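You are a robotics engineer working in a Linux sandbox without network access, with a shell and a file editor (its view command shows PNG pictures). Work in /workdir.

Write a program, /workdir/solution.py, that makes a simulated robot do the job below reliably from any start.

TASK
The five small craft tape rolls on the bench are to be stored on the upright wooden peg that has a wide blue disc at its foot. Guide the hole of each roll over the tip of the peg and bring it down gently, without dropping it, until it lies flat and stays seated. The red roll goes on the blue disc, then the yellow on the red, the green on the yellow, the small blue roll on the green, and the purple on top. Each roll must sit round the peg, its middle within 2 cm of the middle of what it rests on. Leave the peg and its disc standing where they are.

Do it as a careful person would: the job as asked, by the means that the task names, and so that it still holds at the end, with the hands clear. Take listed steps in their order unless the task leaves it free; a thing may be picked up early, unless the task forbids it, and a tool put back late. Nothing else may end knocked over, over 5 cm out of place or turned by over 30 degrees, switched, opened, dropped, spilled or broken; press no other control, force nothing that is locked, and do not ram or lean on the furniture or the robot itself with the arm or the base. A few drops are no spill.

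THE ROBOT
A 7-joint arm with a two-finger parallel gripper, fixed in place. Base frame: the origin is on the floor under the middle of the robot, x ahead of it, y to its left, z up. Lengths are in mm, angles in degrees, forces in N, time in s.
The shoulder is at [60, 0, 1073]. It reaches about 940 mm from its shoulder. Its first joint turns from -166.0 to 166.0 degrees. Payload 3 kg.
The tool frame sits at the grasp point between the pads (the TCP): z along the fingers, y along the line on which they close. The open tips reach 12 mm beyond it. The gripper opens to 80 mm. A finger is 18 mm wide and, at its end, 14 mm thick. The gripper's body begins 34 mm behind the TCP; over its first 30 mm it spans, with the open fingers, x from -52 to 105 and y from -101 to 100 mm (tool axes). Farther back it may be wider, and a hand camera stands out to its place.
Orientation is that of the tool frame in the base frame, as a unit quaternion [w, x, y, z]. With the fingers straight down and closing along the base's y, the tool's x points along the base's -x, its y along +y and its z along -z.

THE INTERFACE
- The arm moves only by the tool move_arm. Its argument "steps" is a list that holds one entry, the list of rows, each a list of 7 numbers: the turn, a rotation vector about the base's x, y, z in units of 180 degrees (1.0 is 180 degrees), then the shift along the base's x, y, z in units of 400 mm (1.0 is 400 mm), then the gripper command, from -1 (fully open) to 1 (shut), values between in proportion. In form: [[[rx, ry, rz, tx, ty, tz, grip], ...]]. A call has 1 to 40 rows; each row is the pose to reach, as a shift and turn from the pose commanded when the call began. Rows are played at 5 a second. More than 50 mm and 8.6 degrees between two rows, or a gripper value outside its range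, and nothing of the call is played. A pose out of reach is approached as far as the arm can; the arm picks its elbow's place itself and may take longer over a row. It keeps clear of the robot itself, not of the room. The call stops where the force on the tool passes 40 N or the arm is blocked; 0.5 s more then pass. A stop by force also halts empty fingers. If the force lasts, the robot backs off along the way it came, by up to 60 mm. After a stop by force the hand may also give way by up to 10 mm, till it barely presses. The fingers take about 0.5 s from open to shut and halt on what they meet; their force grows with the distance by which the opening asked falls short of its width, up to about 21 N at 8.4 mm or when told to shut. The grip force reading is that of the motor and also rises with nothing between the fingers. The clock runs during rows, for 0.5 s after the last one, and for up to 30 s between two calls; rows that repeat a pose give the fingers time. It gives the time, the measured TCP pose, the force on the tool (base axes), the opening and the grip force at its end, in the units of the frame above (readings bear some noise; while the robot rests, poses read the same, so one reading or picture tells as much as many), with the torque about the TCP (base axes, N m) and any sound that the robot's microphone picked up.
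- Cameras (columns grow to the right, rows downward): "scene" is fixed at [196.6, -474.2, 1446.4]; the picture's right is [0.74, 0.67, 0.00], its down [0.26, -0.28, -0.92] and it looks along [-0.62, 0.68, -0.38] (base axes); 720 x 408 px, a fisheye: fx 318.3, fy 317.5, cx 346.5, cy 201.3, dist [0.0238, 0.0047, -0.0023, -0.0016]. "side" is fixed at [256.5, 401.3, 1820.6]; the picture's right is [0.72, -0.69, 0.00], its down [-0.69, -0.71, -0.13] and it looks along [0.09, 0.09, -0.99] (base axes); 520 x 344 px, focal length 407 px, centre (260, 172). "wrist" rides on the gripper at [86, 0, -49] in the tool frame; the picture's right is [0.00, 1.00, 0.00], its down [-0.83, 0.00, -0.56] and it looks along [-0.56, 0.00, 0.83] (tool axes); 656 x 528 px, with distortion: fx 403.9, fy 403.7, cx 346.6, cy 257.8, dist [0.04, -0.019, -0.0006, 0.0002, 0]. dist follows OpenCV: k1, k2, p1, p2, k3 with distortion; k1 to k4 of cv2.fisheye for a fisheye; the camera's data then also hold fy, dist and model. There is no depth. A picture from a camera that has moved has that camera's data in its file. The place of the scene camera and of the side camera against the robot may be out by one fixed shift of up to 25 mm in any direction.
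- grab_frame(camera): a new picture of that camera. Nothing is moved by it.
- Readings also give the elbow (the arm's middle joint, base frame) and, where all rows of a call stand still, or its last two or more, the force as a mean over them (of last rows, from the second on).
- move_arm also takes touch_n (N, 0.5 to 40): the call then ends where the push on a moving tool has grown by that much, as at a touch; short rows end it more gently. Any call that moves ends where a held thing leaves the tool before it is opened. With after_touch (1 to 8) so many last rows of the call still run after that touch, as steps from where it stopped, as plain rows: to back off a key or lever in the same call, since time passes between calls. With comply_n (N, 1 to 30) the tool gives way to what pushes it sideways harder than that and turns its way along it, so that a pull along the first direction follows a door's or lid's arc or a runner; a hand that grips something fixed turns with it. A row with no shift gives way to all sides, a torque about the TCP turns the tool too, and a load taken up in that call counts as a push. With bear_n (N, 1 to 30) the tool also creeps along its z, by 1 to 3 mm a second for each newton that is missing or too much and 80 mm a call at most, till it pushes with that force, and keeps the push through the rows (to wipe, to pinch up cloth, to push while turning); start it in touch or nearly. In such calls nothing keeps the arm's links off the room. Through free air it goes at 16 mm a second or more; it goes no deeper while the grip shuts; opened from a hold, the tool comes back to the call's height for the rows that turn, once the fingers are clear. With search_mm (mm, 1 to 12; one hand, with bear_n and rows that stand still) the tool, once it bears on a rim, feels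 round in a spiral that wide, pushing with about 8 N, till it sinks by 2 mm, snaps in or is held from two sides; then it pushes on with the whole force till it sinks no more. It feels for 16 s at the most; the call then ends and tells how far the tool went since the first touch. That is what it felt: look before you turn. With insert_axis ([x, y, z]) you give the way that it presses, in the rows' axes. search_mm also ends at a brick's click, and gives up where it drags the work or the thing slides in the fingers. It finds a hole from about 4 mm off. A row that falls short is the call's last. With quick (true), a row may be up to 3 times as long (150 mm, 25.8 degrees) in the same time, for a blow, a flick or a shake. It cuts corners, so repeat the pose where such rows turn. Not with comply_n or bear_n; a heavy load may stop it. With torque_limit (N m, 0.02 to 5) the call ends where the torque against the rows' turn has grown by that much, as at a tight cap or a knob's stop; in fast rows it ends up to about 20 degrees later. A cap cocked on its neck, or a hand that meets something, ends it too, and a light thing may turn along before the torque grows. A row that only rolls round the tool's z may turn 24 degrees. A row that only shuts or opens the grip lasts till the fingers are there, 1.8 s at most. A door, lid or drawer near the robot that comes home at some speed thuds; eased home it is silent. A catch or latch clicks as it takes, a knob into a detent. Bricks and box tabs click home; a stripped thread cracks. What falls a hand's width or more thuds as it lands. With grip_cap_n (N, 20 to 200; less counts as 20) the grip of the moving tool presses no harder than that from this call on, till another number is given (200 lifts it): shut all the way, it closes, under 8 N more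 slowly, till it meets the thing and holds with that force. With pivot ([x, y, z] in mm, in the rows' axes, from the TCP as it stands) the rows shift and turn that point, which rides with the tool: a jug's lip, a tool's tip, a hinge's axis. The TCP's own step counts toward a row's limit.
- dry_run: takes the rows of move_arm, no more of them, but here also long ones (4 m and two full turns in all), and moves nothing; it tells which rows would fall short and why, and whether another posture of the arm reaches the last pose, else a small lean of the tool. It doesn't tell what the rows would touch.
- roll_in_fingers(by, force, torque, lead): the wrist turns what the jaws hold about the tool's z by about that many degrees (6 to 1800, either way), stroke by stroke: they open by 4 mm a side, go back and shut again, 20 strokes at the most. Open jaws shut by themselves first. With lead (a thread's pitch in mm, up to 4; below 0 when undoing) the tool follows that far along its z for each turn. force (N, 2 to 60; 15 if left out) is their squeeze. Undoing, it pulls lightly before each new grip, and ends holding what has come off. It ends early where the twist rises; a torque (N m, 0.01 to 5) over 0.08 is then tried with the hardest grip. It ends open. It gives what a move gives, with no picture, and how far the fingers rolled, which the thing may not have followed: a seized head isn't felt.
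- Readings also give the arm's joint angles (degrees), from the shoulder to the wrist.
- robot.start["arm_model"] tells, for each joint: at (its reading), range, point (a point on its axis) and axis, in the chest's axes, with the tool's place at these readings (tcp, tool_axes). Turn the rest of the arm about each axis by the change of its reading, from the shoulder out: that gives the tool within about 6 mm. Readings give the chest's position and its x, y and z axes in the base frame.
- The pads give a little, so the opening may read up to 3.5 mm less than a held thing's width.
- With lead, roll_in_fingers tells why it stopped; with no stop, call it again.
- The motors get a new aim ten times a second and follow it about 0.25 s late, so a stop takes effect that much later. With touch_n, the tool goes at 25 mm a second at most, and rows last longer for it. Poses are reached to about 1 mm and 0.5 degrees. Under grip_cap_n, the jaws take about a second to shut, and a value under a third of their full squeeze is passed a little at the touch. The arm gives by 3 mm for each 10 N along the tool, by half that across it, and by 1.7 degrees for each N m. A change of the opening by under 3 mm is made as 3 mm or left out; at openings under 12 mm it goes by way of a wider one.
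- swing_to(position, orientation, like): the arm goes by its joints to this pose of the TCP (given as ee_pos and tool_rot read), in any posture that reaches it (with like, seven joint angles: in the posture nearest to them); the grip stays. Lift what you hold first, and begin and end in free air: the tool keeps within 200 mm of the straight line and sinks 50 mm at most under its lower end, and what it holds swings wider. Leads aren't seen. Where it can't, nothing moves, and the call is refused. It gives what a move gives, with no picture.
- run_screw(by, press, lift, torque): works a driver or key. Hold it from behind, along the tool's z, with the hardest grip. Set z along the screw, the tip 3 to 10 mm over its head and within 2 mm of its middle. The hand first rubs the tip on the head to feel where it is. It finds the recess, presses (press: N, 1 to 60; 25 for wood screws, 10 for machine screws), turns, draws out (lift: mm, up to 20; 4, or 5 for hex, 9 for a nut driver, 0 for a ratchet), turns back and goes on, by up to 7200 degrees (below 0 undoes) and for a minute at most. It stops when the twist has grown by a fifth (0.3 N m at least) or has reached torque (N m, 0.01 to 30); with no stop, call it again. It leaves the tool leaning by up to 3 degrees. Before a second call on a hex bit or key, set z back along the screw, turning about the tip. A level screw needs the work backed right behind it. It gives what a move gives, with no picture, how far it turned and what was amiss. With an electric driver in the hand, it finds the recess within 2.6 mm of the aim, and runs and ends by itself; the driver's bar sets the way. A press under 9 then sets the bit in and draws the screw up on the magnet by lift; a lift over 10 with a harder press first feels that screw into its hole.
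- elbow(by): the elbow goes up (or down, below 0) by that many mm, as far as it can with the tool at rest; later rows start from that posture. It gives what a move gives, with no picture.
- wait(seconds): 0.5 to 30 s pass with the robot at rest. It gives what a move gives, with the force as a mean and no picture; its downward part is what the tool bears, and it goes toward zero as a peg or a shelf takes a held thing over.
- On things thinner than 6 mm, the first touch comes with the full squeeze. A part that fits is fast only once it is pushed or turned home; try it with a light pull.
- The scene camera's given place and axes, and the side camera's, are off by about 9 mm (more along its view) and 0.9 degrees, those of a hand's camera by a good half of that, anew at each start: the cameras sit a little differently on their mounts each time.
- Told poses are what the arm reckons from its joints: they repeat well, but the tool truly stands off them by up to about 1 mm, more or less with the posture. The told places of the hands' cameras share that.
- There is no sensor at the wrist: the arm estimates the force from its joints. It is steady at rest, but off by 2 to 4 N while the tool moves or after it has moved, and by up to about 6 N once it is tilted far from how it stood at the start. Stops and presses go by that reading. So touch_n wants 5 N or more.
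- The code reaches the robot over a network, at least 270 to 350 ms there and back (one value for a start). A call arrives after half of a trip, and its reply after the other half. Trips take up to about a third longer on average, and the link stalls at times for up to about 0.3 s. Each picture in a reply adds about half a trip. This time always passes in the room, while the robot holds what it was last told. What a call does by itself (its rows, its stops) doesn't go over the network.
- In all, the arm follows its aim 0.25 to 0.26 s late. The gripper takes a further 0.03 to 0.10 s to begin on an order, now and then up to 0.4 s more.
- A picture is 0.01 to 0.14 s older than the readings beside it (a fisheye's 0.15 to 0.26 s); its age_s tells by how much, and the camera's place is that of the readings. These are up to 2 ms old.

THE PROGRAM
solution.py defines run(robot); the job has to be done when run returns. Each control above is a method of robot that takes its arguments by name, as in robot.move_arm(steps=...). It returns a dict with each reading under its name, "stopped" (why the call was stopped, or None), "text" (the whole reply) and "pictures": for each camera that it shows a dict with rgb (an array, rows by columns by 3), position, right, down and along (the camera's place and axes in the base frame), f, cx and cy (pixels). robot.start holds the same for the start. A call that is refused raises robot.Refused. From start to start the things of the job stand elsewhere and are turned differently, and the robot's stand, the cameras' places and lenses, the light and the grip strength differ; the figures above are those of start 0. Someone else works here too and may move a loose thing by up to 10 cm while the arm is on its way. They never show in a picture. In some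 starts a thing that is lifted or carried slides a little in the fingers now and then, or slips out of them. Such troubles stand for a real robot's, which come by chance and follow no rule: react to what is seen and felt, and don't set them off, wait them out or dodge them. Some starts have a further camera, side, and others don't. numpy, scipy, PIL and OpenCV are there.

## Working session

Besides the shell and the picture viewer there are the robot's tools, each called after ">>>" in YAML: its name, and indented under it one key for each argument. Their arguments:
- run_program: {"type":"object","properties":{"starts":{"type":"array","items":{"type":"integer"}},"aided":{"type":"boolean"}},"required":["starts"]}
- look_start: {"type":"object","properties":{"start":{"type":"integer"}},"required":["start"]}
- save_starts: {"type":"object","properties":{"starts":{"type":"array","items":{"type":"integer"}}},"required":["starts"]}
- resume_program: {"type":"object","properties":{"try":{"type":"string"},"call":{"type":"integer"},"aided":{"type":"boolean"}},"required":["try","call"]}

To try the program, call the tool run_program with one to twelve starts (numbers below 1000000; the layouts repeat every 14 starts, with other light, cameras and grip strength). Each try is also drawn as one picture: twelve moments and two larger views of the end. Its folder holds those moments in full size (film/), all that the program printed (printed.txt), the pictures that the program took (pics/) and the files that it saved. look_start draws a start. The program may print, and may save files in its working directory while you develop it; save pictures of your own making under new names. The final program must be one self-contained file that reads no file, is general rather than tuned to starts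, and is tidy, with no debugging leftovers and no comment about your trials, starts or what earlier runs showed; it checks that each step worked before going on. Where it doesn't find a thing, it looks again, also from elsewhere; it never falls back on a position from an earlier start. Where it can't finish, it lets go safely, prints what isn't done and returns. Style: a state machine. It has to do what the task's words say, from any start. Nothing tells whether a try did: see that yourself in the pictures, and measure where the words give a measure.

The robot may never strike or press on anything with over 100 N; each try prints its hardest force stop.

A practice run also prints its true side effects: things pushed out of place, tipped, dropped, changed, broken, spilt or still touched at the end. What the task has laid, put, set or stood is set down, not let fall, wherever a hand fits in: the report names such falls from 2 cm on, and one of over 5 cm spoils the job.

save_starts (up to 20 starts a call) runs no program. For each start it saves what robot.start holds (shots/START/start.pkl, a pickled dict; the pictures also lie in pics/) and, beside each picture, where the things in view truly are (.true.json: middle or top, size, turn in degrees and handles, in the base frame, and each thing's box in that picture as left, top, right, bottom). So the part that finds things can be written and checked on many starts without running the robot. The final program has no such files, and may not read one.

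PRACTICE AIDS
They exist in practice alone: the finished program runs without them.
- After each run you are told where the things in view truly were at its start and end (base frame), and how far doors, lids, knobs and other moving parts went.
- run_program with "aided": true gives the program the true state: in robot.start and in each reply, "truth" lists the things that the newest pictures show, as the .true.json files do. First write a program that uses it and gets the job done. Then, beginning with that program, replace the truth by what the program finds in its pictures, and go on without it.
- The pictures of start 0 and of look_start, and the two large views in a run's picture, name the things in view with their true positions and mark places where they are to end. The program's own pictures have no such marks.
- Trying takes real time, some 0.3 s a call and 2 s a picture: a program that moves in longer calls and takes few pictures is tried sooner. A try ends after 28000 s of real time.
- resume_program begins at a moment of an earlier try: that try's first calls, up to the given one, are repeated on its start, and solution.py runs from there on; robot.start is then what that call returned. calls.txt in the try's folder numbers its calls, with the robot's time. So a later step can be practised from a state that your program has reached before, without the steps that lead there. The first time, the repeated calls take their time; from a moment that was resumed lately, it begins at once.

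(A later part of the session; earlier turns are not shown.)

>>> run_program:
  starts: [100,101,102,103,104,105,106,107,108,109,110,111]
  aided: false

```text
start 100: the program ran to its end; ended at 286 s after 125 calls; force stops 0; side effects: none; picture: runs/022_start100/film.png
truly, at the start (base frame, mm): craft tape roll middle [310.0, 527.0, 908.0], turned 38.0 degrees; blue ring middle [431.0, 672.0, 924.0], turned -135.0 degrees; craft tape roll middle [359.0, 610.0, 908.0], turned 48.0 degrees; craft tape roll middle [479.0, 546.0, 907.0], turned -43.0 degrees; craft tape roll middle [267.0, 796.0, 908.0], turned -80.0 degrees; craft tape roll middle [584.0, 603.0, 908.0], turned -179.0 degrees
truly, at the end (base frame, mm): craft tape roll middle [431.0, 672.0, 942.0], turned -111.0 degrees; blue ring middle [431.0, 672.0, 924.0], turned -135.0 degrees; craft tape roll middle [431.0, 672.0, 957.0], turned 45.0 degrees; craft tape roll middle [431.0, 673.0, 972.0], turned -45.0 degrees; craft tape roll middle [431.0, 673.0, 987.0], turned -80.0 degrees; craft tape roll middle [430.0, 673.0, 1002.0], turned -142.0 degrees; stacking rings middle [431.0, 672.0, 967.0], turned -135.0 degrees; badge blank middle [551.0, 354.0, 902.0], turned -45.0 degrees; blue paint dish middle [551.0, 764.0, 906.0], turned -135.0 degrees; badge press die middle [725.0, 457.0, 922.0], slid to 0.0 (shut 0.0, open 80.0); badge press lever middle [786.0, 492.0, 1144.0], turned to -0.0 degrees (shut 0.0, open 60.0); badge press ram middle [785.0, 516.0, 965.0], slid to -0.0 (shut 0.0, open 25.0); badge press middle [767.0, 499.0, 975.0], turned -45.0 degrees; flat paint brush middle [561.0, 912.0, 987.0], turned -133.0 degrees; acrylic paint bottle middle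 [775.0, 771.0, 947.0], turned -17.0 degrees; acrylic paint bottle middle [699.0, 848.0, 947.0], turned -36.0 degrees
truly, parts that move: badge press lever turns from 0 (shut) to 60 (open) degrees: -0 at the start, -0 to -0 on the way, -0 at the end; badge press die slides from 0 (shut) to 80 (open) mm: 0 at the start, 0 to 0 on the way, 0 at the end; badge press ram slides from 0 (shut) to 25 (open) mm: -0 at the start, -0 to -0 on the way, -0 at the end; embossing roller pattern flap turns from 0 (shut) to 110 (open) degrees: -0 at the start, -0 to -0 on the way, -0 at the end; embossing roller platform slides from 0 (shut) to 220 (open) mm: 0 at the start, 0 to 0 on the way, 0 at the end; embossing roller crank turns from 0 (shut) to 840 (open) degrees: 0 at the start, 0 to 0 on the way, 0 at the end; comb binder comb lever turns from 0 (shut) to 50 (open) degrees: 0 at the start, 0 to 0 on the way, 0 at the end
Done: all five rolls are on the peg.

start 101: the program ran to its end; ended at 296 s after 128 calls; force stops 0; side effects: none; picture: runs/022_start101/film.png
truly, at the start (base frame, mm): craft tape roll middle [225.0, 468.0, 908.0], turned 37.0 degrees; blue ring middle [396.0, 566.0, 924.0], turned -135.0 degrees; craft tape roll middle [255.0, 538.0, 908.0], turned -113.0 degrees; craft tape roll middle [334.0, 485.0, 907.0], turned -172.0 degrees; craft tape roll middle [285.0, 619.0, 908.0], turned 78.0 degrees; craft tape roll middle [504.0, 411.0, 907.0], turned 95.0 degrees; stacking rings middle [396.0, 566.0, 967.0], turned -135.0 degrees; embossing roller pattern flap middle [118.0, 797.0, 938.0], turned to -0.0 degrees (shut 0.0, open 110.0); embossing roller platform middle [120.0, 799.0, 929.0], slid to 0.0 (shut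 0.0, open 220.0)
truly, at the end (base frame, mm): craft tape roll middle [395.0, 567.0, 942.0], turned -45.0 degrees; blue ring middle [396.0, 566.0, 924.0], turned -135.0 degrees; craft tape roll middle [397.0, 565.0, 957.0], turned -114.0 degrees; craft tape roll middle [397.0, 566.0, 972.0], turned 172.0 degrees; craft tape roll middle [396.0, 567.0, 987.0], turned 47.0 degrees; craft tape roll middle [397.0, 565.0, 1002.0], turned 116.0 degrees; stacking rings middle [396.0, 566.0, 967.0], turned -135.0 degrees; embossing roller pattern flap middle [118.0, 797.0, 938.0], turned to -0.0 degrees (shut 0.0, open 110.0); blue paint dish middle [516.0, 658.0, 906.0], turned -135.0 degrees; embossing roller platform middle [120.0, 799.0, 929.0], slid to 0.0 (shut 0.0, open 220.0); embossing roller crank middle [212.0, 863.0, 959.0], turned to 0.0 degrees (shut 0.0, open 840.0); embossing roller middle [198.0, 877.0, 945.0], turned -45.0 degrees; flat paint brush middle [525.0, 806.0, 987.0], turned -133.0 degrees; brush pot middle [509.0, 820.0, 948.0], turned -135.0 degrees; badge blank middle [516.0, 247.0, 902.0], turned -45.0 degrees
truly, parts that move: embossing roller pattern flap turns from 0 (shut) to 110 (open) degrees: -0 at the start, -0 to -0 on the way, -0 at the end; embossing roller platform slides from 0 (shut) to 220 (open) mm: 0 at the start, 0 to 0 on the way, 0 at the end; badge press lever turns from 0 (shut) to 60 (open) degrees: -0 at the start, -0 to -0 on the way, -0 at the end; badge press ram slides from 0 (shut) to 25 (open) mm: -0 at the start, -0 to -0 on the way, -0 at the end; badge press die slides from 0 (shut) to 80 (open) mm: 0 at the start, 0 to 0 on the way, 0 at the end; embossing roller crank turns from 0 (shut) to 840 (open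) degrees: 0 at the start, 0 to 0 on the way, 0 at the end
Done: all five rolls are on the peg.

start 102: the program ran to its end; ended at 260 s after 109 calls; force stops 0; side effects: none; picture: runs/022_start102/film.png
truly, at the start (base frame, mm): craft tape roll middle [366.0, 397.0, 908.0], turned 106.0 degrees; blue ring middle [467.0, 566.0, 924.0], turned -135.0 degrees; craft tape roll middle [279.0, 593.0, 908.0], turned 56.0 degrees; craft tape roll middle [552.0, 369.0, 908.0], turned -28.0 degrees; craft tape roll middle [397.0, 646.0, 908.0], turned 72.0 degrees; craft tape roll middle [624.0, 430.0, 908.0], turned -118.0 degrees; badge blank middle [587.0, 247.0, 902.0], turned -45.0 degrees; stacking rings middle [467.0, 566.0, 967.0], turned -135.0 degrees; badge press die middle [761.0, 351.0, 922.0], slid to 0.0 (shut 0.0, open 80.0); badge press lever middle [822.0, 386.0, 1144.0], turned to -0.0 degrees (shut 0.0, open 60.0)
truly, at the end (base frame, mm): craft tape roll middle [467.0, 565.0, 942.0], turned 172.0 degrees; blue ring middle [467.0, 566.0, 924.0], turned -135.0 degrees; craft tape roll middle [467.0, 567.0, 957.0], turned 56.0 degrees; craft tape roll middle [467.0, 566.0, 972.0], turned 0.0 degrees; craft tape roll middle [467.0, 566.0, 987.0], turned 44.0 degrees; craft tape roll middle [466.0, 566.0, 1002.0], turned -116.0 degrees; stacking rings middle [467.0, 566.0, 967.0], turned -135.0 degrees; embossing roller pattern flap middle [189.0, 797.0, 938.0], turned to -0.0 degrees (shut 0.0, open 110.0); embossing roller platform middle [191.0, 799.0, 929.0], slid to 0.0 (shut 0.0, open 220.0); blue paint dish middle [587.0, 658.0, 906.0], turned -135.0 degrees; embossing roller crank middle [282.0, 863.0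, 959.0], turned to 0.0 degrees (shut 0.0, open 840.0); embossing roller middle [269.0, 877.0, 945.0], turned -45.0 degrees; flat paint brush middle [596.0, 806.0, 987.0], turned -133.0 degrees; brush pot middle [580.0, 820.0, 948.0], turned -135.0 degrees; badge blank middle [587.0, 247.0, 902.0], turned -45.0 degrees
truly, parts that move: badge press die slides from 0 (shut) to 80 (open) mm: 0 at the start, 0 to 0 on the way, 0 at the end; badge press lever turns from 0 (shut) to 60 (open) degrees: -0 at the start, -0 to -0 on the way, -0 at the end; badge press ram slides from 0 (shut) to 25 (open) mm: -0 at the start, -0 to -0 on the way, -0 at the end; embossing roller pattern flap turns from 0 (shut) to 110 (open) degrees: -0 at the start, -0 to -0 on the way, -0 at the end; embossing roller platform slides from 0 (shut) to 220 (open) mm: 0 at the start, 0 to 0 on the way, 0 at the end; embossing roller crank turns from 0 (shut) to 840 (open) degrees: 0 at the start, 0 to 0 on the way, 0 at the end; comb binder comb lever turns from 0 (shut) to 50 (open) degrees: 0 at the start, 0 to 0 on the way, 0 at the end; binding chest second drawer slides from 0 (shut) to 432 (open) mm: 0 at the start, 0 to 0 on the way, 0 at the end
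Done: all five rolls are on the peg.

start 103: the program ran to its end; ended at 297 s after 126 calls; force stops 0; side effects: none; picture: runs/022_start103/film.png
truly, at the start (base frame, mm): craft tape roll middle [438.0, 523.0, 908.0], turned -119.0 degrees; blue ring middle [511.0, 592.0, 924.0], turned -135.0 degrees; craft tape roll middle [260.0, 616.0, 908.0], turned 176.0 degrees; craft tape roll middle [470.0, 450.0, 907.0], turned 82.0 degrees; craft tape roll middle [476.0, 698.0, 908.0], turned -152.0 degrees; craft tape roll middle [606.0, 549.0, 908.0], turned -53.0 degrees; badge blank middle [552.0, 354.0, 902.0], turned -45.0 degrees
truly, at the end (base frame, mm): craft tape roll middle [512.0, 592.0, 942.0], turned -116.0 degrees; blue ring middle [511.0, 592.0, 924.0], turned -135.0 degrees; craft tape roll middle [512.0, 592.0, 957.0], turned 26.0 degrees; craft tape roll middle [511.0, 592.0, 972.0], turned 82.0 degrees; craft tape roll middle [512.0, 591.0, 987.0], turned -153.0 degrees; craft tape roll middle [511.0, 592.0, 1002.0], turned -55.0 degrees; badge blank middle [552.0, 354.0, 902.0], turned -45.0 degrees; stacking rings middle [511.0, 592.0, 967.0], turned -135.0 degrees; blue paint dish middle [631.0, 684.0, 906.0], turned -135.0 degrees; badge press die middle [805.0, 377.0, 922.0], slid to 0.0 (shut 0.0, open 80.0); badge press lever middle [866.0, 412.0, 1144.0], turned to -0.0 degrees (shut 0.0, open 60.0); badge press ram middle [865.0, 436.0, 965.0], slid to 0.0 (shut 0.0, open 25.0); badge press middle [847.0, 419.0, 975.0], turned -45.0 degrees; comb binder comb lever middle [924.0, 370.0, 1018.0], turned to 0.0 degrees (shut 0.0, open 50.0); flat paint brush middle [641.0, 832.0, 987.0], turned -133.0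 degrees; acrylic paint bottle middle [779.0, 768.0, 947.0], turned -36.0 degrees
truly, parts that move: badge press lever turns from 0 (shut) to 60 (open) degrees: -0 at the start, -0 to -0 on the way, -0 at the end; embossing roller platform slides from 0 (shut) to 220 (open) mm: 0 at the start, 0 to 0 on the way, 0 at the end; badge press die slides from 0 (shut) to 80 (open) mm: 0 at the start, 0 to 0 on the way, 0 at the end; badge press ram slides from 0 (shut) to 25 (open) mm: 0 at the start, 0 to 0 on the way, 0 at the end; embossing roller crank turns from 0 (shut) to 840 (open) degrees: 0 at the start, 0 to 0 on the way, 0 at the end; embossing roller pattern flap turns from 0 (shut) to 110 (open) degrees: -0 at the start, -0 to -0 on the way, -0 at the end; comb binder comb lever turns from 0 (shut) to 50 (open) degrees: 0 at the start, 0 to 0 on the way, 0 at the end
Done: all five rolls are on the peg.

start 104: the program ran to its end; ended at 294 s after 123 calls; force stops 0; side effects: none; picture: runs/022_start104/film.png
truly, at the start (base frame, mm): craft tape roll middle [405.0, 460.0, 907.0], turned 82.0 degrees; blue ring middle [549.0, 554.0, 924.0], turned -135.0 degrees; craft tape roll middle [399.0, 575.0, 908.0], turned 43.0 degrees; craft tape roll middle [515.0, 421.0, 908.0], turned 40.0 degrees; craft tape roll middle [354.0, 698.0, 908.0], turned 44.0 degrees; craft tape roll middle [648.0, 441.0, 907.0], turned -135.0 degrees; badge blank middle [587.0, 318.0, 902.0], turned -45.0 degrees; stacking rings middle [549.0, 554.0, 967.0], turned -135.0 degrees
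truly, at the end (base frame, mm): craft tape roll middle [550.0, 554.0, 942.0], turned -48.0 degrees; blue ring middle [549.0, 554.0, 924.0], turned -135.0 degrees; craft tape roll middle [549.0, 555.0, 957.0], turned 7.0 degrees; craft tape roll middle [548.0, 555.0, 972.0], turned 11.0 degrees; craft tape roll middle [548.0, 555.0, 987.0], turned 35.0 degrees; craft tape roll middle [548.0, 554.0, 1002.0], turned -118.0 degrees; badge blank middle [587.0, 318.0, 902.0], turned -45.0 degrees; stacking rings middle [549.0, 554.0, 967.0], turned -135.0 degrees; blue paint dish middle [670.0, 646.0, 906.0], turned -135.0 degrees; badge press die middle [843.0, 339.0, 922.0], slid to 0.0 (shut 0.0, open 80.0); badge press lever middle [904.0, 374.0, 1144.0], turned to -0.0 degrees (shut 0.0, open 60.0); badge press ram middle [903.0, 398.0, 965.0], slid to 0.0 (shut 0.0, open 25.0); badge press middle [885.0, 381.0, 975.0], turned -45.0 degrees; flat paint brush middle [679.0, 794.0, 987.0], turned -133.0 degrees; comb binder comb lever middle [959.0, 335.0, 1018.0], turned to 0.0 degrees (shut 0.0, open 50.0); acrylic paint bottle middle [817.0, 730.0, 947.0], turned -36.0 degrees
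truly, parts that move: badge press lever turns from 0 (shut) to 60 (open) degrees: -0 at the start, -0 to -0 on the way, -0 at the end; badge press die slides from 0 (shut) to 80 (open) mm: 0 at the start, 0 to 0 on the way, 0 at the end; embossing roller pattern flap turns from 0 (shut) to 110 (open) degrees: -0 at the start, -0 to -0 on the way, -0 at the end; embossing roller platform slides from 0 (shut) to 220 (open) mm: 0 at the start, 0 to 0 on the way, 0 at the end; embossing roller crank turns from 0 (shut) to 840 (open) degrees: 0 at the start, 0 to 0 on the way, 0 at the end; badge press ram slides from 0 (shut) to 25 (open) mm: 0 at the start, 0 to 0 on the way, 0 at the end; comb binder comb lever turns from 0 (shut) to 50 (open) degrees: 0 at the start, 0 to 0 on the way, 0 at the end
Done: all five rolls are on the peg.

start 105: the program ran to its end; ended at 311 s after 133 calls; force stops 0; side effects: none; picture: runs/022_start105/film.png
truly, at the start (base frame, mm): craft tape roll middle [358.0, 423.0, 907.0], turned 76.0 degrees; blue ring middle [431.0, 601.0, 924.0], turned -135.0 degrees; craft tape roll middle [226.0, 586.0, 908.0], turned 67.0 degrees; craft tape roll middle [491.0, 378.0, 907.0], turned 14.0 degrees; craft tape roll middle [289.0, 733.0, 908.0], turned -143.0 degrees; craft tape roll middle [556.0, 530.0, 907.0], turned 88.0 degrees; badge blank middle [552.0, 283.0, 902.0], turned -45.0 degrees
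truly, at the end (base frame, mm): craft tape roll middle [432.0, 601.0, 942.0], turned 140.0 degrees; blue ring middle [431.0, 601.0, 924.0], turned -135.0 degrees; craft tape roll middle [432.0, 602.0, 957.0], turned 36.0 degrees; craft tape roll middle [432.0, 602.0, 972.0], turned 56.0 degrees; craft tape roll middle [432.0, 602.0, 987.0], turned -142.0 degrees; craft tape roll middle [431.0, 601.0, 1002.0], turned 95.0 degrees; stacking rings middle [431.0, 601.0, 967.0], turned -135.0 degrees; badge blank middle [552.0, 283.0, 902.0], turned -45.0 degrees; blue paint dish middle [552.0, 693.0, 906.0], turned -135.0 degrees; badge press die middle [725.0, 386.0, 922.0], slid to 0.0 (shut 0.0, open 80.0); badge press lever middle [786.0, 421.0, 1144.0], turned to -0.0 degrees (shut 0.0, open 60.0); badge press ram middle [785.0, 445.0, 965.0], slid to -0.0 (shut 0.0, open 25.0); badge press middle [767.0, 428.0, 975.0], turned -45.0 degrees; flat paint brush middle [561.0, 841.0, 987.0], turned -133.0 degrees; acrylic paint bottle middle [775.0, 700.0, 947.0], turned -17.0 degrees; acrylic paint bottle middle [699.0, 777.0, 947.0], turned -36.0 degrees
truly, parts that move: badge press lever turns from 0 (shut) to 60 (open) degrees: -0 at the start, -0 to -0 on the way, -0 at the end; badge press die slides from 0 (shut) to 80 (open) mm: 0 at the start, 0 to 0 on the way, 0 at the end; badge press ram slides from 0 (shut) to 25 (open) mm: -0 at the start, -0 to -0 on the way, -0 at the end; embossing roller pattern flap turns from 0 (shut) to 110 (open) degrees: -0 at the start, -0 to -0 on the way, -0 at the end; embossing roller platform slides from 0 (shut) to 220 (open) mm: 0 at the start, 0 to 0 on the way, 0 at the end; embossing roller crank turns from 0 (shut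) to 840 (open) degrees: 0 at the start, 0 to 0 on the way, 0 at the end; comb binder comb lever turns from 0 (shut) to 50 (open) degrees: 0 at the start, 0 to 0 on the way, 0 at the end
Done: all five rolls are on the peg.

start 106: the program ran to its end; ended at 287 s after 124 calls; force stops 0; side effects: none; picture: runs/022_start106/film.png
truly, at the start (base frame, mm): craft tape roll middle [339.0, 581.0, 908.0], turned 168.0 degrees; blue ring middle [431.0, 672.0, 924.0], turned -135.0 degrees; craft tape roll middle [211.0, 650.0, 908.0], turned 172.0 degrees; craft tape roll middle [386.0, 529.0, 907.0], turned -60.0 degrees; craft tape roll middle [310.0, 687.0, 908.0], turned -130.0 degrees; craft tape roll middle [587.0, 622.0, 908.0], turned -163.0 degrees
truly, at the end (base frame, mm): craft tape roll middle [432.0, 672.0, 942.0], turned 169.0 degrees; blue ring middle [431.0, 672.0, 924.0], turned -135.0 degrees; craft tape roll middle [430.0, 673.0, 957.0], turned 176.0 degrees; craft tape roll middle [431.0, 672.0, 972.0], turned -118.0 degrees; craft tape roll middle [432.0, 672.0, 987.0], turned -154.0 degrees; craft tape roll middle [431.0, 672.0, 1002.0], turned -142.0 degrees; stacking rings middle [431.0, 672.0, 967.0], turned -135.0 degrees; badge blank middle [551.0, 354.0, 902.0], turned -45.0 degrees; blue paint dish middle [551.0, 764.0, 906.0], turned -135.0 degrees; badge press die middle [725.0, 457.0, 922.0], slid to 0.0 (shut 0.0, open 80.0); badge press lever middle [786.0, 492.0, 1144.0], turned to -0.0 degrees (shut 0.0, open 60.0); badge press ram middle [785.0, 516.0, 965.0], slid to -0.0 (shut 0.0, open 25.0); badge press middle [767.0, 499.0, 975.0], turned -45.0 degrees; flat paint brush middle [561.0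, 912.0, 987.0], turned -133.0 degrees; acrylic paint bottle middle [775.0, 771.0, 947.0], turned -17.0 degrees; acrylic paint bottle middle [699.0, 848.0, 947.0], turned -36.0 degrees
truly, parts that move: badge press lever turns from 0 (shut) to 60 (open) degrees: -0 at the start, -0 to -0 on the way, -0 at the end; badge press die slides from 0 (shut) to 80 (open) mm: 0 at the start, 0 to 0 on the way, 0 at the end; badge press ram slides from 0 (shut) to 25 (open) mm: -0 at the start, -0 to -0 on the way, -0 at the end; embossing roller pattern flap turns from 0 (shut) to 110 (open) degrees: -0 at the start, -0 to -0 on the way, -0 at the end; embossing roller platform slides from 0 (shut) to 220 (open) mm: 0 at the start, 0 to 0 on the way, 0 at the end; embossing roller crank turns from 0 (shut) to 840 (open) degrees: 0 at the start, 0 to 0 on the way, 0 at the end; comb binder comb lever turns from 0 (shut) to 50 (open) degrees: 0 at the start, 0 to 0 on the way, 0 at the end
Done: all five rolls are on the peg.

start 107: the program ran to its end; ended at 296 s after 122 calls; force stops 0; side effects: none; picture: runs/022_start107/film.png
truly, at the start (base frame, mm): craft tape roll middle [481.0, 467.0, 908.0], turned -27.0 degrees; blue ring middle [502.0, 601.0, 924.0], turned -135.0 degrees; craft tape roll middle [351.0, 556.0, 908.0], turned -3.0 degrees; craft tape roll middle [511.0, 335.0, 907.0], turned 81.0 degrees; craft tape roll middle [387.0, 660.0, 908.0], turned -58.0 degrees; craft tape roll middle [583.0, 416.0, 907.0], turned -98.0 degrees; stacking rings middle [502.0, 601.0, 967.0], turned -135.0 degrees; badge blank middle [622.0, 283.0, 902.0], turned -45.0 degrees; embossing roller pattern flap middle [224.0, 832.0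, 938.0], turned to -0.0 degrees (shut 0.0, open 110.0); embossing roller platform middle [226.0, 834.0, 929.0], slid to 0.0 (shut 0.0, open 220.0); blue paint dish middle [622.0, 693.0, 906.0], turned -135.0 degrees
truly, at the end (base frame, mm): craft tape roll middle [502.0, 602.0, 942.0], turned -142.0 degrees; blue ring middle [502.0, 601.0, 924.0], turned -135.0 degrees; craft tape roll middle [501.0, 601.0, 957.0], turned -52.0 degrees; craft tape roll middle [502.0, 602.0, 972.0], turned 158.0 degrees; craft tape roll middle [502.0, 601.0, 987.0], turned -88.0 degrees; craft tape roll middle [503.0, 601.0, 1002.0], turned -98.0 degrees; stacking rings middle [502.0, 601.0, 967.0], turned -135.0 degrees; embossing roller pattern flap middle [224.0, 832.0, 938.0], turned to -0.0 degrees (shut 0.0, open 110.0); embossing roller platform middle [226.0, 834.0, 929.0], slid to 0.0 (shut 0.0, open 220.0); blue paint dish middle [622.0, 693.0, 906.0], turned -135.0 degrees; embossing roller crank middle [318.0, 899.0, 959.0], turned to 0.0 degrees (shut 0.0, open 840.0); embossing roller middle [304.0, 912.0, 945.0], turned -45.0 degrees; flat paint brush middle [631.0, 841.0, 987.0], turned -133.0 degrees; brush pot middle [615.0, 856.0, 948.0], turned -135.0 degrees; badge blank middle [622.0, 283.0, 902.0], turned -45.0 degrees
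truly, parts that move: embossing roller pattern flap turns from 0 (shut) to 110 (open) degrees: -0 at the start, -0 to -0 on the way, -0 at the end; embossing roller platform slides from 0 (shut) to 220 (open) mm: 0 at the start, 0 to 0 on the way, 0 at the end; badge press lever turns from 0 (shut) to 60 (open) degrees: -0 at the start, -0 to -0 on the way, -0 at the end; badge press die slides from 0 (shut) to 80 (open) mm: 0 at the start, 0 to 0 on the way, 0 at the end; badge press ram slides from 0 (shut) to 25 (open) mm: -0 at the start, -0 to -0 on the way, -0 at the end; embossing roller crank turns from 0 (shut) to 840 (open) degrees: 0 at the start, 0 to 0 on the way, 0 at the end; binding chest top drawer slides from 0 (shut) to 432 (open) mm: 0 at the start, 0 to 0 on the way, 0 at the end; binding chest second drawer slides from 0 (shut) to 432 (open) mm: 0 at the start, 0 to 0 on the way, 0 at the end
Done: all five rolls are on the peg.

start 108: the program ran to its end; ended at 288 s after 124 calls; force stops 0; side effects: none; picture: runs/022_start108/film.png
truly, at the start (base frame, mm): craft tape roll middle [525.0, 194.0, 908.0], turned -99.0 degrees; blue ring middle [680.0, 120.0, 924.0], turned 180.0 degrees; craft tape roll middle [472.0, 310.0, 908.0], turned -102.0 degrees; craft tape roll middle [548.0, 77.0, 907.0], turned 96.0 degrees; craft tape roll middle [642.0, 283.0, 908.0], turned 152.0 degrees; craft tape roll middle [611.0, 0.0, 908.0], turned -88.0 degrees
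truly, at the end (base frame, mm): craft tape roll middle [680.0, 119.0, 942.0], turned -1.0 degrees; blue ring middle [680.0, 120.0, 924.0], turned 180.0 degrees; craft tape roll middle [680.0, 120.0, 957.0], turned -157.0 degrees; craft tape roll middle [679.0, 120.0, 972.0], turned 123.0 degrees; craft tape roll middle [681.0, 121.0, 987.0], turned 152.0 degrees; craft tape roll middle [679.0, 120.0, 1002.0], turned -87.0 degrees; stacking rings middle [680.0, 120.0, 967.0], turned 180.0 degrees; badge blank middle [540.0, -190.0, 902.0], turned -90.0 degrees; blue paint dish middle [830.0, 100.0, 906.0], turned 180.0 degrees; badge press die middle [736.0, -240.0, 922.0], slid to 0.0 (shut 0.0, open 80.0); badge press lever middle [804.0, -258.0, 1144.0], turned to -0.0 degrees (shut 0.0, open 60.0); badge press ram middle [820.0, -240.0, 965.0], slid to -0.0 (shut 0.0, open 25.0); badge press middle [795.0, -240.0, 975.0], turned -90.0 degrees; flat paint brush middle [941.0, 198.0, 987.0], turned -178.0 degrees; acrylic paint bottle middle [993.0, -54.0, 947.0], turned -62.0 degrees; acrylic paint bottle middle [994.0, 55.0, 947.0], turned -81.0 degrees
truly, parts that move: embossing roller pattern flap turns from 0 (shut) to 110 (open) degrees: -0 at the start, -0 to -0 on the way, -0 at the end; embossing roller platform slides from 0 (shut) to 220 (open) mm: 0 at the start, 0 to 0 on the way, 0 at the end; embossing roller crank turns from 0 (shut) to 840 (open) degrees: 0 at the start, 0 to 0 on the way, 0 at the end; badge press lever turns from 0 (shut) to 60 (open) degrees: -0 at the start, -0 to -0 on the way, -0 at the end; badge press die slides from 0 (shut) to 80 (open) mm: 0 at the start, 0 to 0 on the way, 0 at the end; badge press ram slides from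 0 (shut) to 25 (open) mm: -0 at the start, -0 to -0 on the way, -0 at the end; comb binder comb lever turns from 0 (shut) to 50 (open) degrees: 0 at the start, 0 to 0 on the way, 0 at the end
Done: all five rolls are on the peg.

start 109: the program ran to its end; ended at 306 s after 128 calls; force stops 0; side effects: none; picture: runs/022_start109/film.png
truly, at the start (base frame, mm): craft tape roll middle [358.0, 495.0, 908.0], turned 179.0 degrees; blue ring middle [474.0, 559.0, 924.0], turned -135.0 degrees; craft tape roll middle [228.0, 542.0, 908.0], turned 152.0 degrees; craft tape roll middle [450.0, 406.0, 907.0], turned 111.0 degrees; craft tape roll middle [250.0, 659.0, 908.0], turned 46.0 degrees; craft tape roll middle [515.0, 462.0, 907.0], turned -152.0 degrees
truly, at the end (base frame, mm): craft tape roll middle [474.0, 559.0, 942.0], turned -156.0 degrees; blue ring middle [474.0, 559.0, 924.0], turned -135.0 degrees; craft tape roll middle [474.0, 560.0, 957.0], turned 128.0 degrees; craft tape roll middle [474.0, 560.0, 972.0], turned 103.0 degrees; craft tape roll middle [473.0, 559.0, 987.0], turned 25.0 degrees; craft tape roll middle [474.0, 559.0, 1002.0], turned -154.0 degrees; badge blank middle [516.0, 318.0, 902.0], turned -45.0 degrees; stacking rings middle [474.0, 559.0, 967.0], turned -135.0 degrees; blue paint dish middle [594.0, 651.0, 906.0], turned -135.0 degrees; badge press die middle [768.0, 344.0, 922.0], slid to 0.0 (shut 0.0, open 80.0); badge press lever middle [829.0, 379.0, 1144.0], turned to -0.0 degrees (shut 0.0, open 60.0); badge press ram middle [827.0, 403.0, 965.0], slid to 0.0 (shut 0.0, open 25.0); badge press middle [810.0, 385.0, 975.0], turned -45.0 degrees; flat paint brush middle [603.0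, 798.0, 987.0], turned -133.0 degrees; comb binder comb lever middle [888.0, 334.0, 1018.0], turned to 0.0 degrees (shut 0.0, open 50.0); acrylic paint bottle middle [742.0, 735.0, 947.0], turned -36.0 degrees
truly, parts that move: badge press lever turns from 0 (shut) to 60 (open) degrees: -0 at the start, -0 to -0 on the way, -0 at the end; embossing roller pattern flap turns from 0 (shut) to 110 (open) degrees: -0 at the start, -0 to -0 on the way, -0 at the end; embossing roller platform slides from 0 (shut) to 220 (open) mm: 0 at the start, 0 to 0 on the way, 0 at the end; embossing roller crank turns from 0 (shut) to 840 (open) degrees: 0 at the start, 0 to 0 on the way, 0 at the end; badge press die slides from 0 (shut) to 80 (open) mm: 0 at the start, 0 to 0 on the way, 0 at the end; badge press ram slides from 0 (shut) to 25 (open) mm: 0 at the start, 0 to 0 on the way, 0 at the end; comb binder comb lever turns from 0 (shut) to 50 (open) degrees: 0 at the start, 0 to 0 on the way, 0 at the end; binding chest second drawer slides from 0 (shut) to 432 (open) mm: 0 at the start, 0 to 0 on the way, 0 at the end
Done: all five rolls are on the peg.

start 110: the program ran to its end; ended at 261 s after 114 calls; force stops 0; side effects: none; picture: runs/022_start110/film.png
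truly, at the start (base frame, mm): craft tape roll middle [342.0, 412.0, 908.0], turned -52.0 degrees; blue ring middle [509.0, 523.0, 924.0], turned -135.0 degrees; craft tape roll middle [279.0, 476.0, 908.0], turned -171.0 degrees; craft tape roll middle [423.0, 330.0, 907.0], turned 21.0 degrees; craft tape roll middle [298.0, 641.0, 908.0], turned 71.0 degrees; craft tape roll middle [416.0, 453.0, 907.0], turned -67.0 degrees; embossing roller pattern flap middle [153.0, 832.0, 938.0], turned to -0.0 degrees (shut 0.0, open 110.0); embossing roller platform middle [155.0, 834.0, 929.0], slid to 0.0 (shut 0.0, open 220.0)
truly, at the end (base frame, mm): craft tape roll middle [509.0, 523.0, 942.0], turned 26.0 degrees; blue ring middle [509.0, 523.0, 924.0], turned -135.0 degrees; craft tape roll middle [510.0, 524.0, 957.0], turned -112.0 degrees; craft tape roll middle [510.0, 524.0, 972.0], turned 83.0 degrees; craft tape roll middle [509.0, 524.0, 987.0], turned 51.0 degrees; craft tape roll middle [509.0, 523.0, 1002.0], turned -65.0 degrees; badge blank middle [551.0, 283.0, 902.0], turned -45.0 degrees; stacking rings middle [509.0, 523.0, 967.0], turned -135.0 degrees; blue paint dish middle [629.0, 615.0, 906.0], turned -135.0 degrees; badge press die middle [803.0, 308.0, 922.0], slid to 0.0 (shut 0.0, open 80.0); badge press lever middle [864.0, 344.0, 1144.0], turned to -0.0 degrees (shut 0.0, open 60.0); badge press ram middle [863.0, 368.0, 965.0], slid to 0.0 (shut 0.0, open 25.0); badge press middle [845.0, 350.0, 975.0], turned -45.0 degrees; flat paint brush middle [638.0, 763.0, 987.0], turned -133.0 degrees; comb binder comb lever middle [924.0, 299.0, 1018.0], turned to 0.0 degrees (shut 0.0, open 50.0); acrylic paint bottle middle [777.0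, 699.0, 947.0], turned -36.0 degrees
truly, parts that move: embossing roller pattern flap turns from 0 (shut) to 110 (open) degrees: -0 at the start, -0 to -0 on the way, -0 at the end; embossing roller platform slides from 0 (shut) to 220 (open) mm: 0 at the start, 0 to 0 on the way, 0 at the end; badge press lever turns from 0 (shut) to 60 (open) degrees: -0 at the start, -0 to -0 on the way, -0 at the end; embossing roller crank turns from 0 (shut) to 840 (open) degrees: 0 at the start, 0 to 0 on the way, 0 at the end; badge press die slides from 0 (shut) to 80 (open) mm: 0 at the start, 0 to 0 on the way, 0 at the end; badge press ram slides from 0 (shut) to 25 (open) mm: 0 at the start, 0 to 0 on the way, 0 at the end; comb binder comb lever turns from 0 (shut) to 50 (open) degrees: 0 at the start, 0 to 0 on the way, 0 at the end
Done: all five rolls are on the peg.

start 111: the program ran to its end; ended at 251 s after 112 calls; force stops 0; side effects: none; picture: runs/022_start111/film.png
truly, at the start (base frame, mm): craft tape roll middle [394.0, 548.0, 907.0], turned 24.0 degrees; blue ring middle [467.0, 636.0, 924.0], turned -135.0 degrees; craft tape roll middle [281.0, 657.0, 908.0], turned -126.0 degrees; craft tape roll middle [513.0, 397.0, 907.0], turned -130.0 degrees; craft tape roll middle [383.0, 704.0, 908.0], turned 78.0 degrees; craft tape roll middle [612.0, 533.0, 907.0], turned -15.0 degrees; badge blank middle [587.0, 318.0, 902.0], turned -45.0 degrees
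truly, at the end (base frame, mm): craft tape roll middle [467.0, 636.0, 942.0], turned 17.0 degrees; blue ring middle [467.0, 636.0, 924.0], turned -135.0 degrees; craft tape roll middle [466.0, 637.0, 957.0], turned -134.0 degrees; craft tape roll middle [467.0, 636.0, 972.0], turned -104.0 degrees; craft tape roll middle [468.0, 636.0, 987.0], turned 45.0 degrees; craft tape roll middle [466.0, 636.0, 1002.0], turned -12.0 degrees; stacking rings middle [467.0, 636.0, 967.0], turned -135.0 degrees; embossing roller pattern flap middle [189.0, 868.0, 938.0], turned to -0.0 degrees (shut 0.0, open 110.0); embossing roller platform middle [191.0, 870.0, 929.0], slid to 0.0 (shut 0.0, open 220.0); blue paint dish middle [587.0, 728.0, 906.0], turned -135.0 degrees; embossing roller crank middle [282.0, 934.0, 959.0], turned to 0.0 degrees (shut 0.0, open 840.0); embossing roller middle [269.0, 948.0, 945.0], turned -45.0 degrees; flat paint brush middle [596.0, 876.0, 987.0], turned -133.0 degrees; brush pot middle [580.0, 891.0, 948.0], turned -135.0 degrees; badge blank middle [587.0, 318.0, 902.0], turned -45.0 degrees
truly, parts that move: badge press lever turns from 0 (shut) to 60 (open) degrees: -0 at the start, -0 to -0 on the way, -0 at the end; badge press die slides from 0 (shut) to 80 (open) mm: 0 at the start, 0 to 0 on the way, 0 at the end; badge press ram slides from 0 (shut) to 25 (open) mm: -0 at the start, -0 to -0 on the way, -0 at the end; embossing roller pattern flap turns from 0 (shut) to 110 (open) degrees: -0 at the start, -0 to -0 on the way, -0 at the end; embossing roller platform slides from 0 (shut) to 220 (open) mm: 0 at the start, 0 to 0 on the way, 0 at the end; embossing roller crank turns from 0 (shut) to 840 (open) degrees: 0 at the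 start, 0 to 0 on the way, 0 at the end
Done: all five rolls are on the peg.
```

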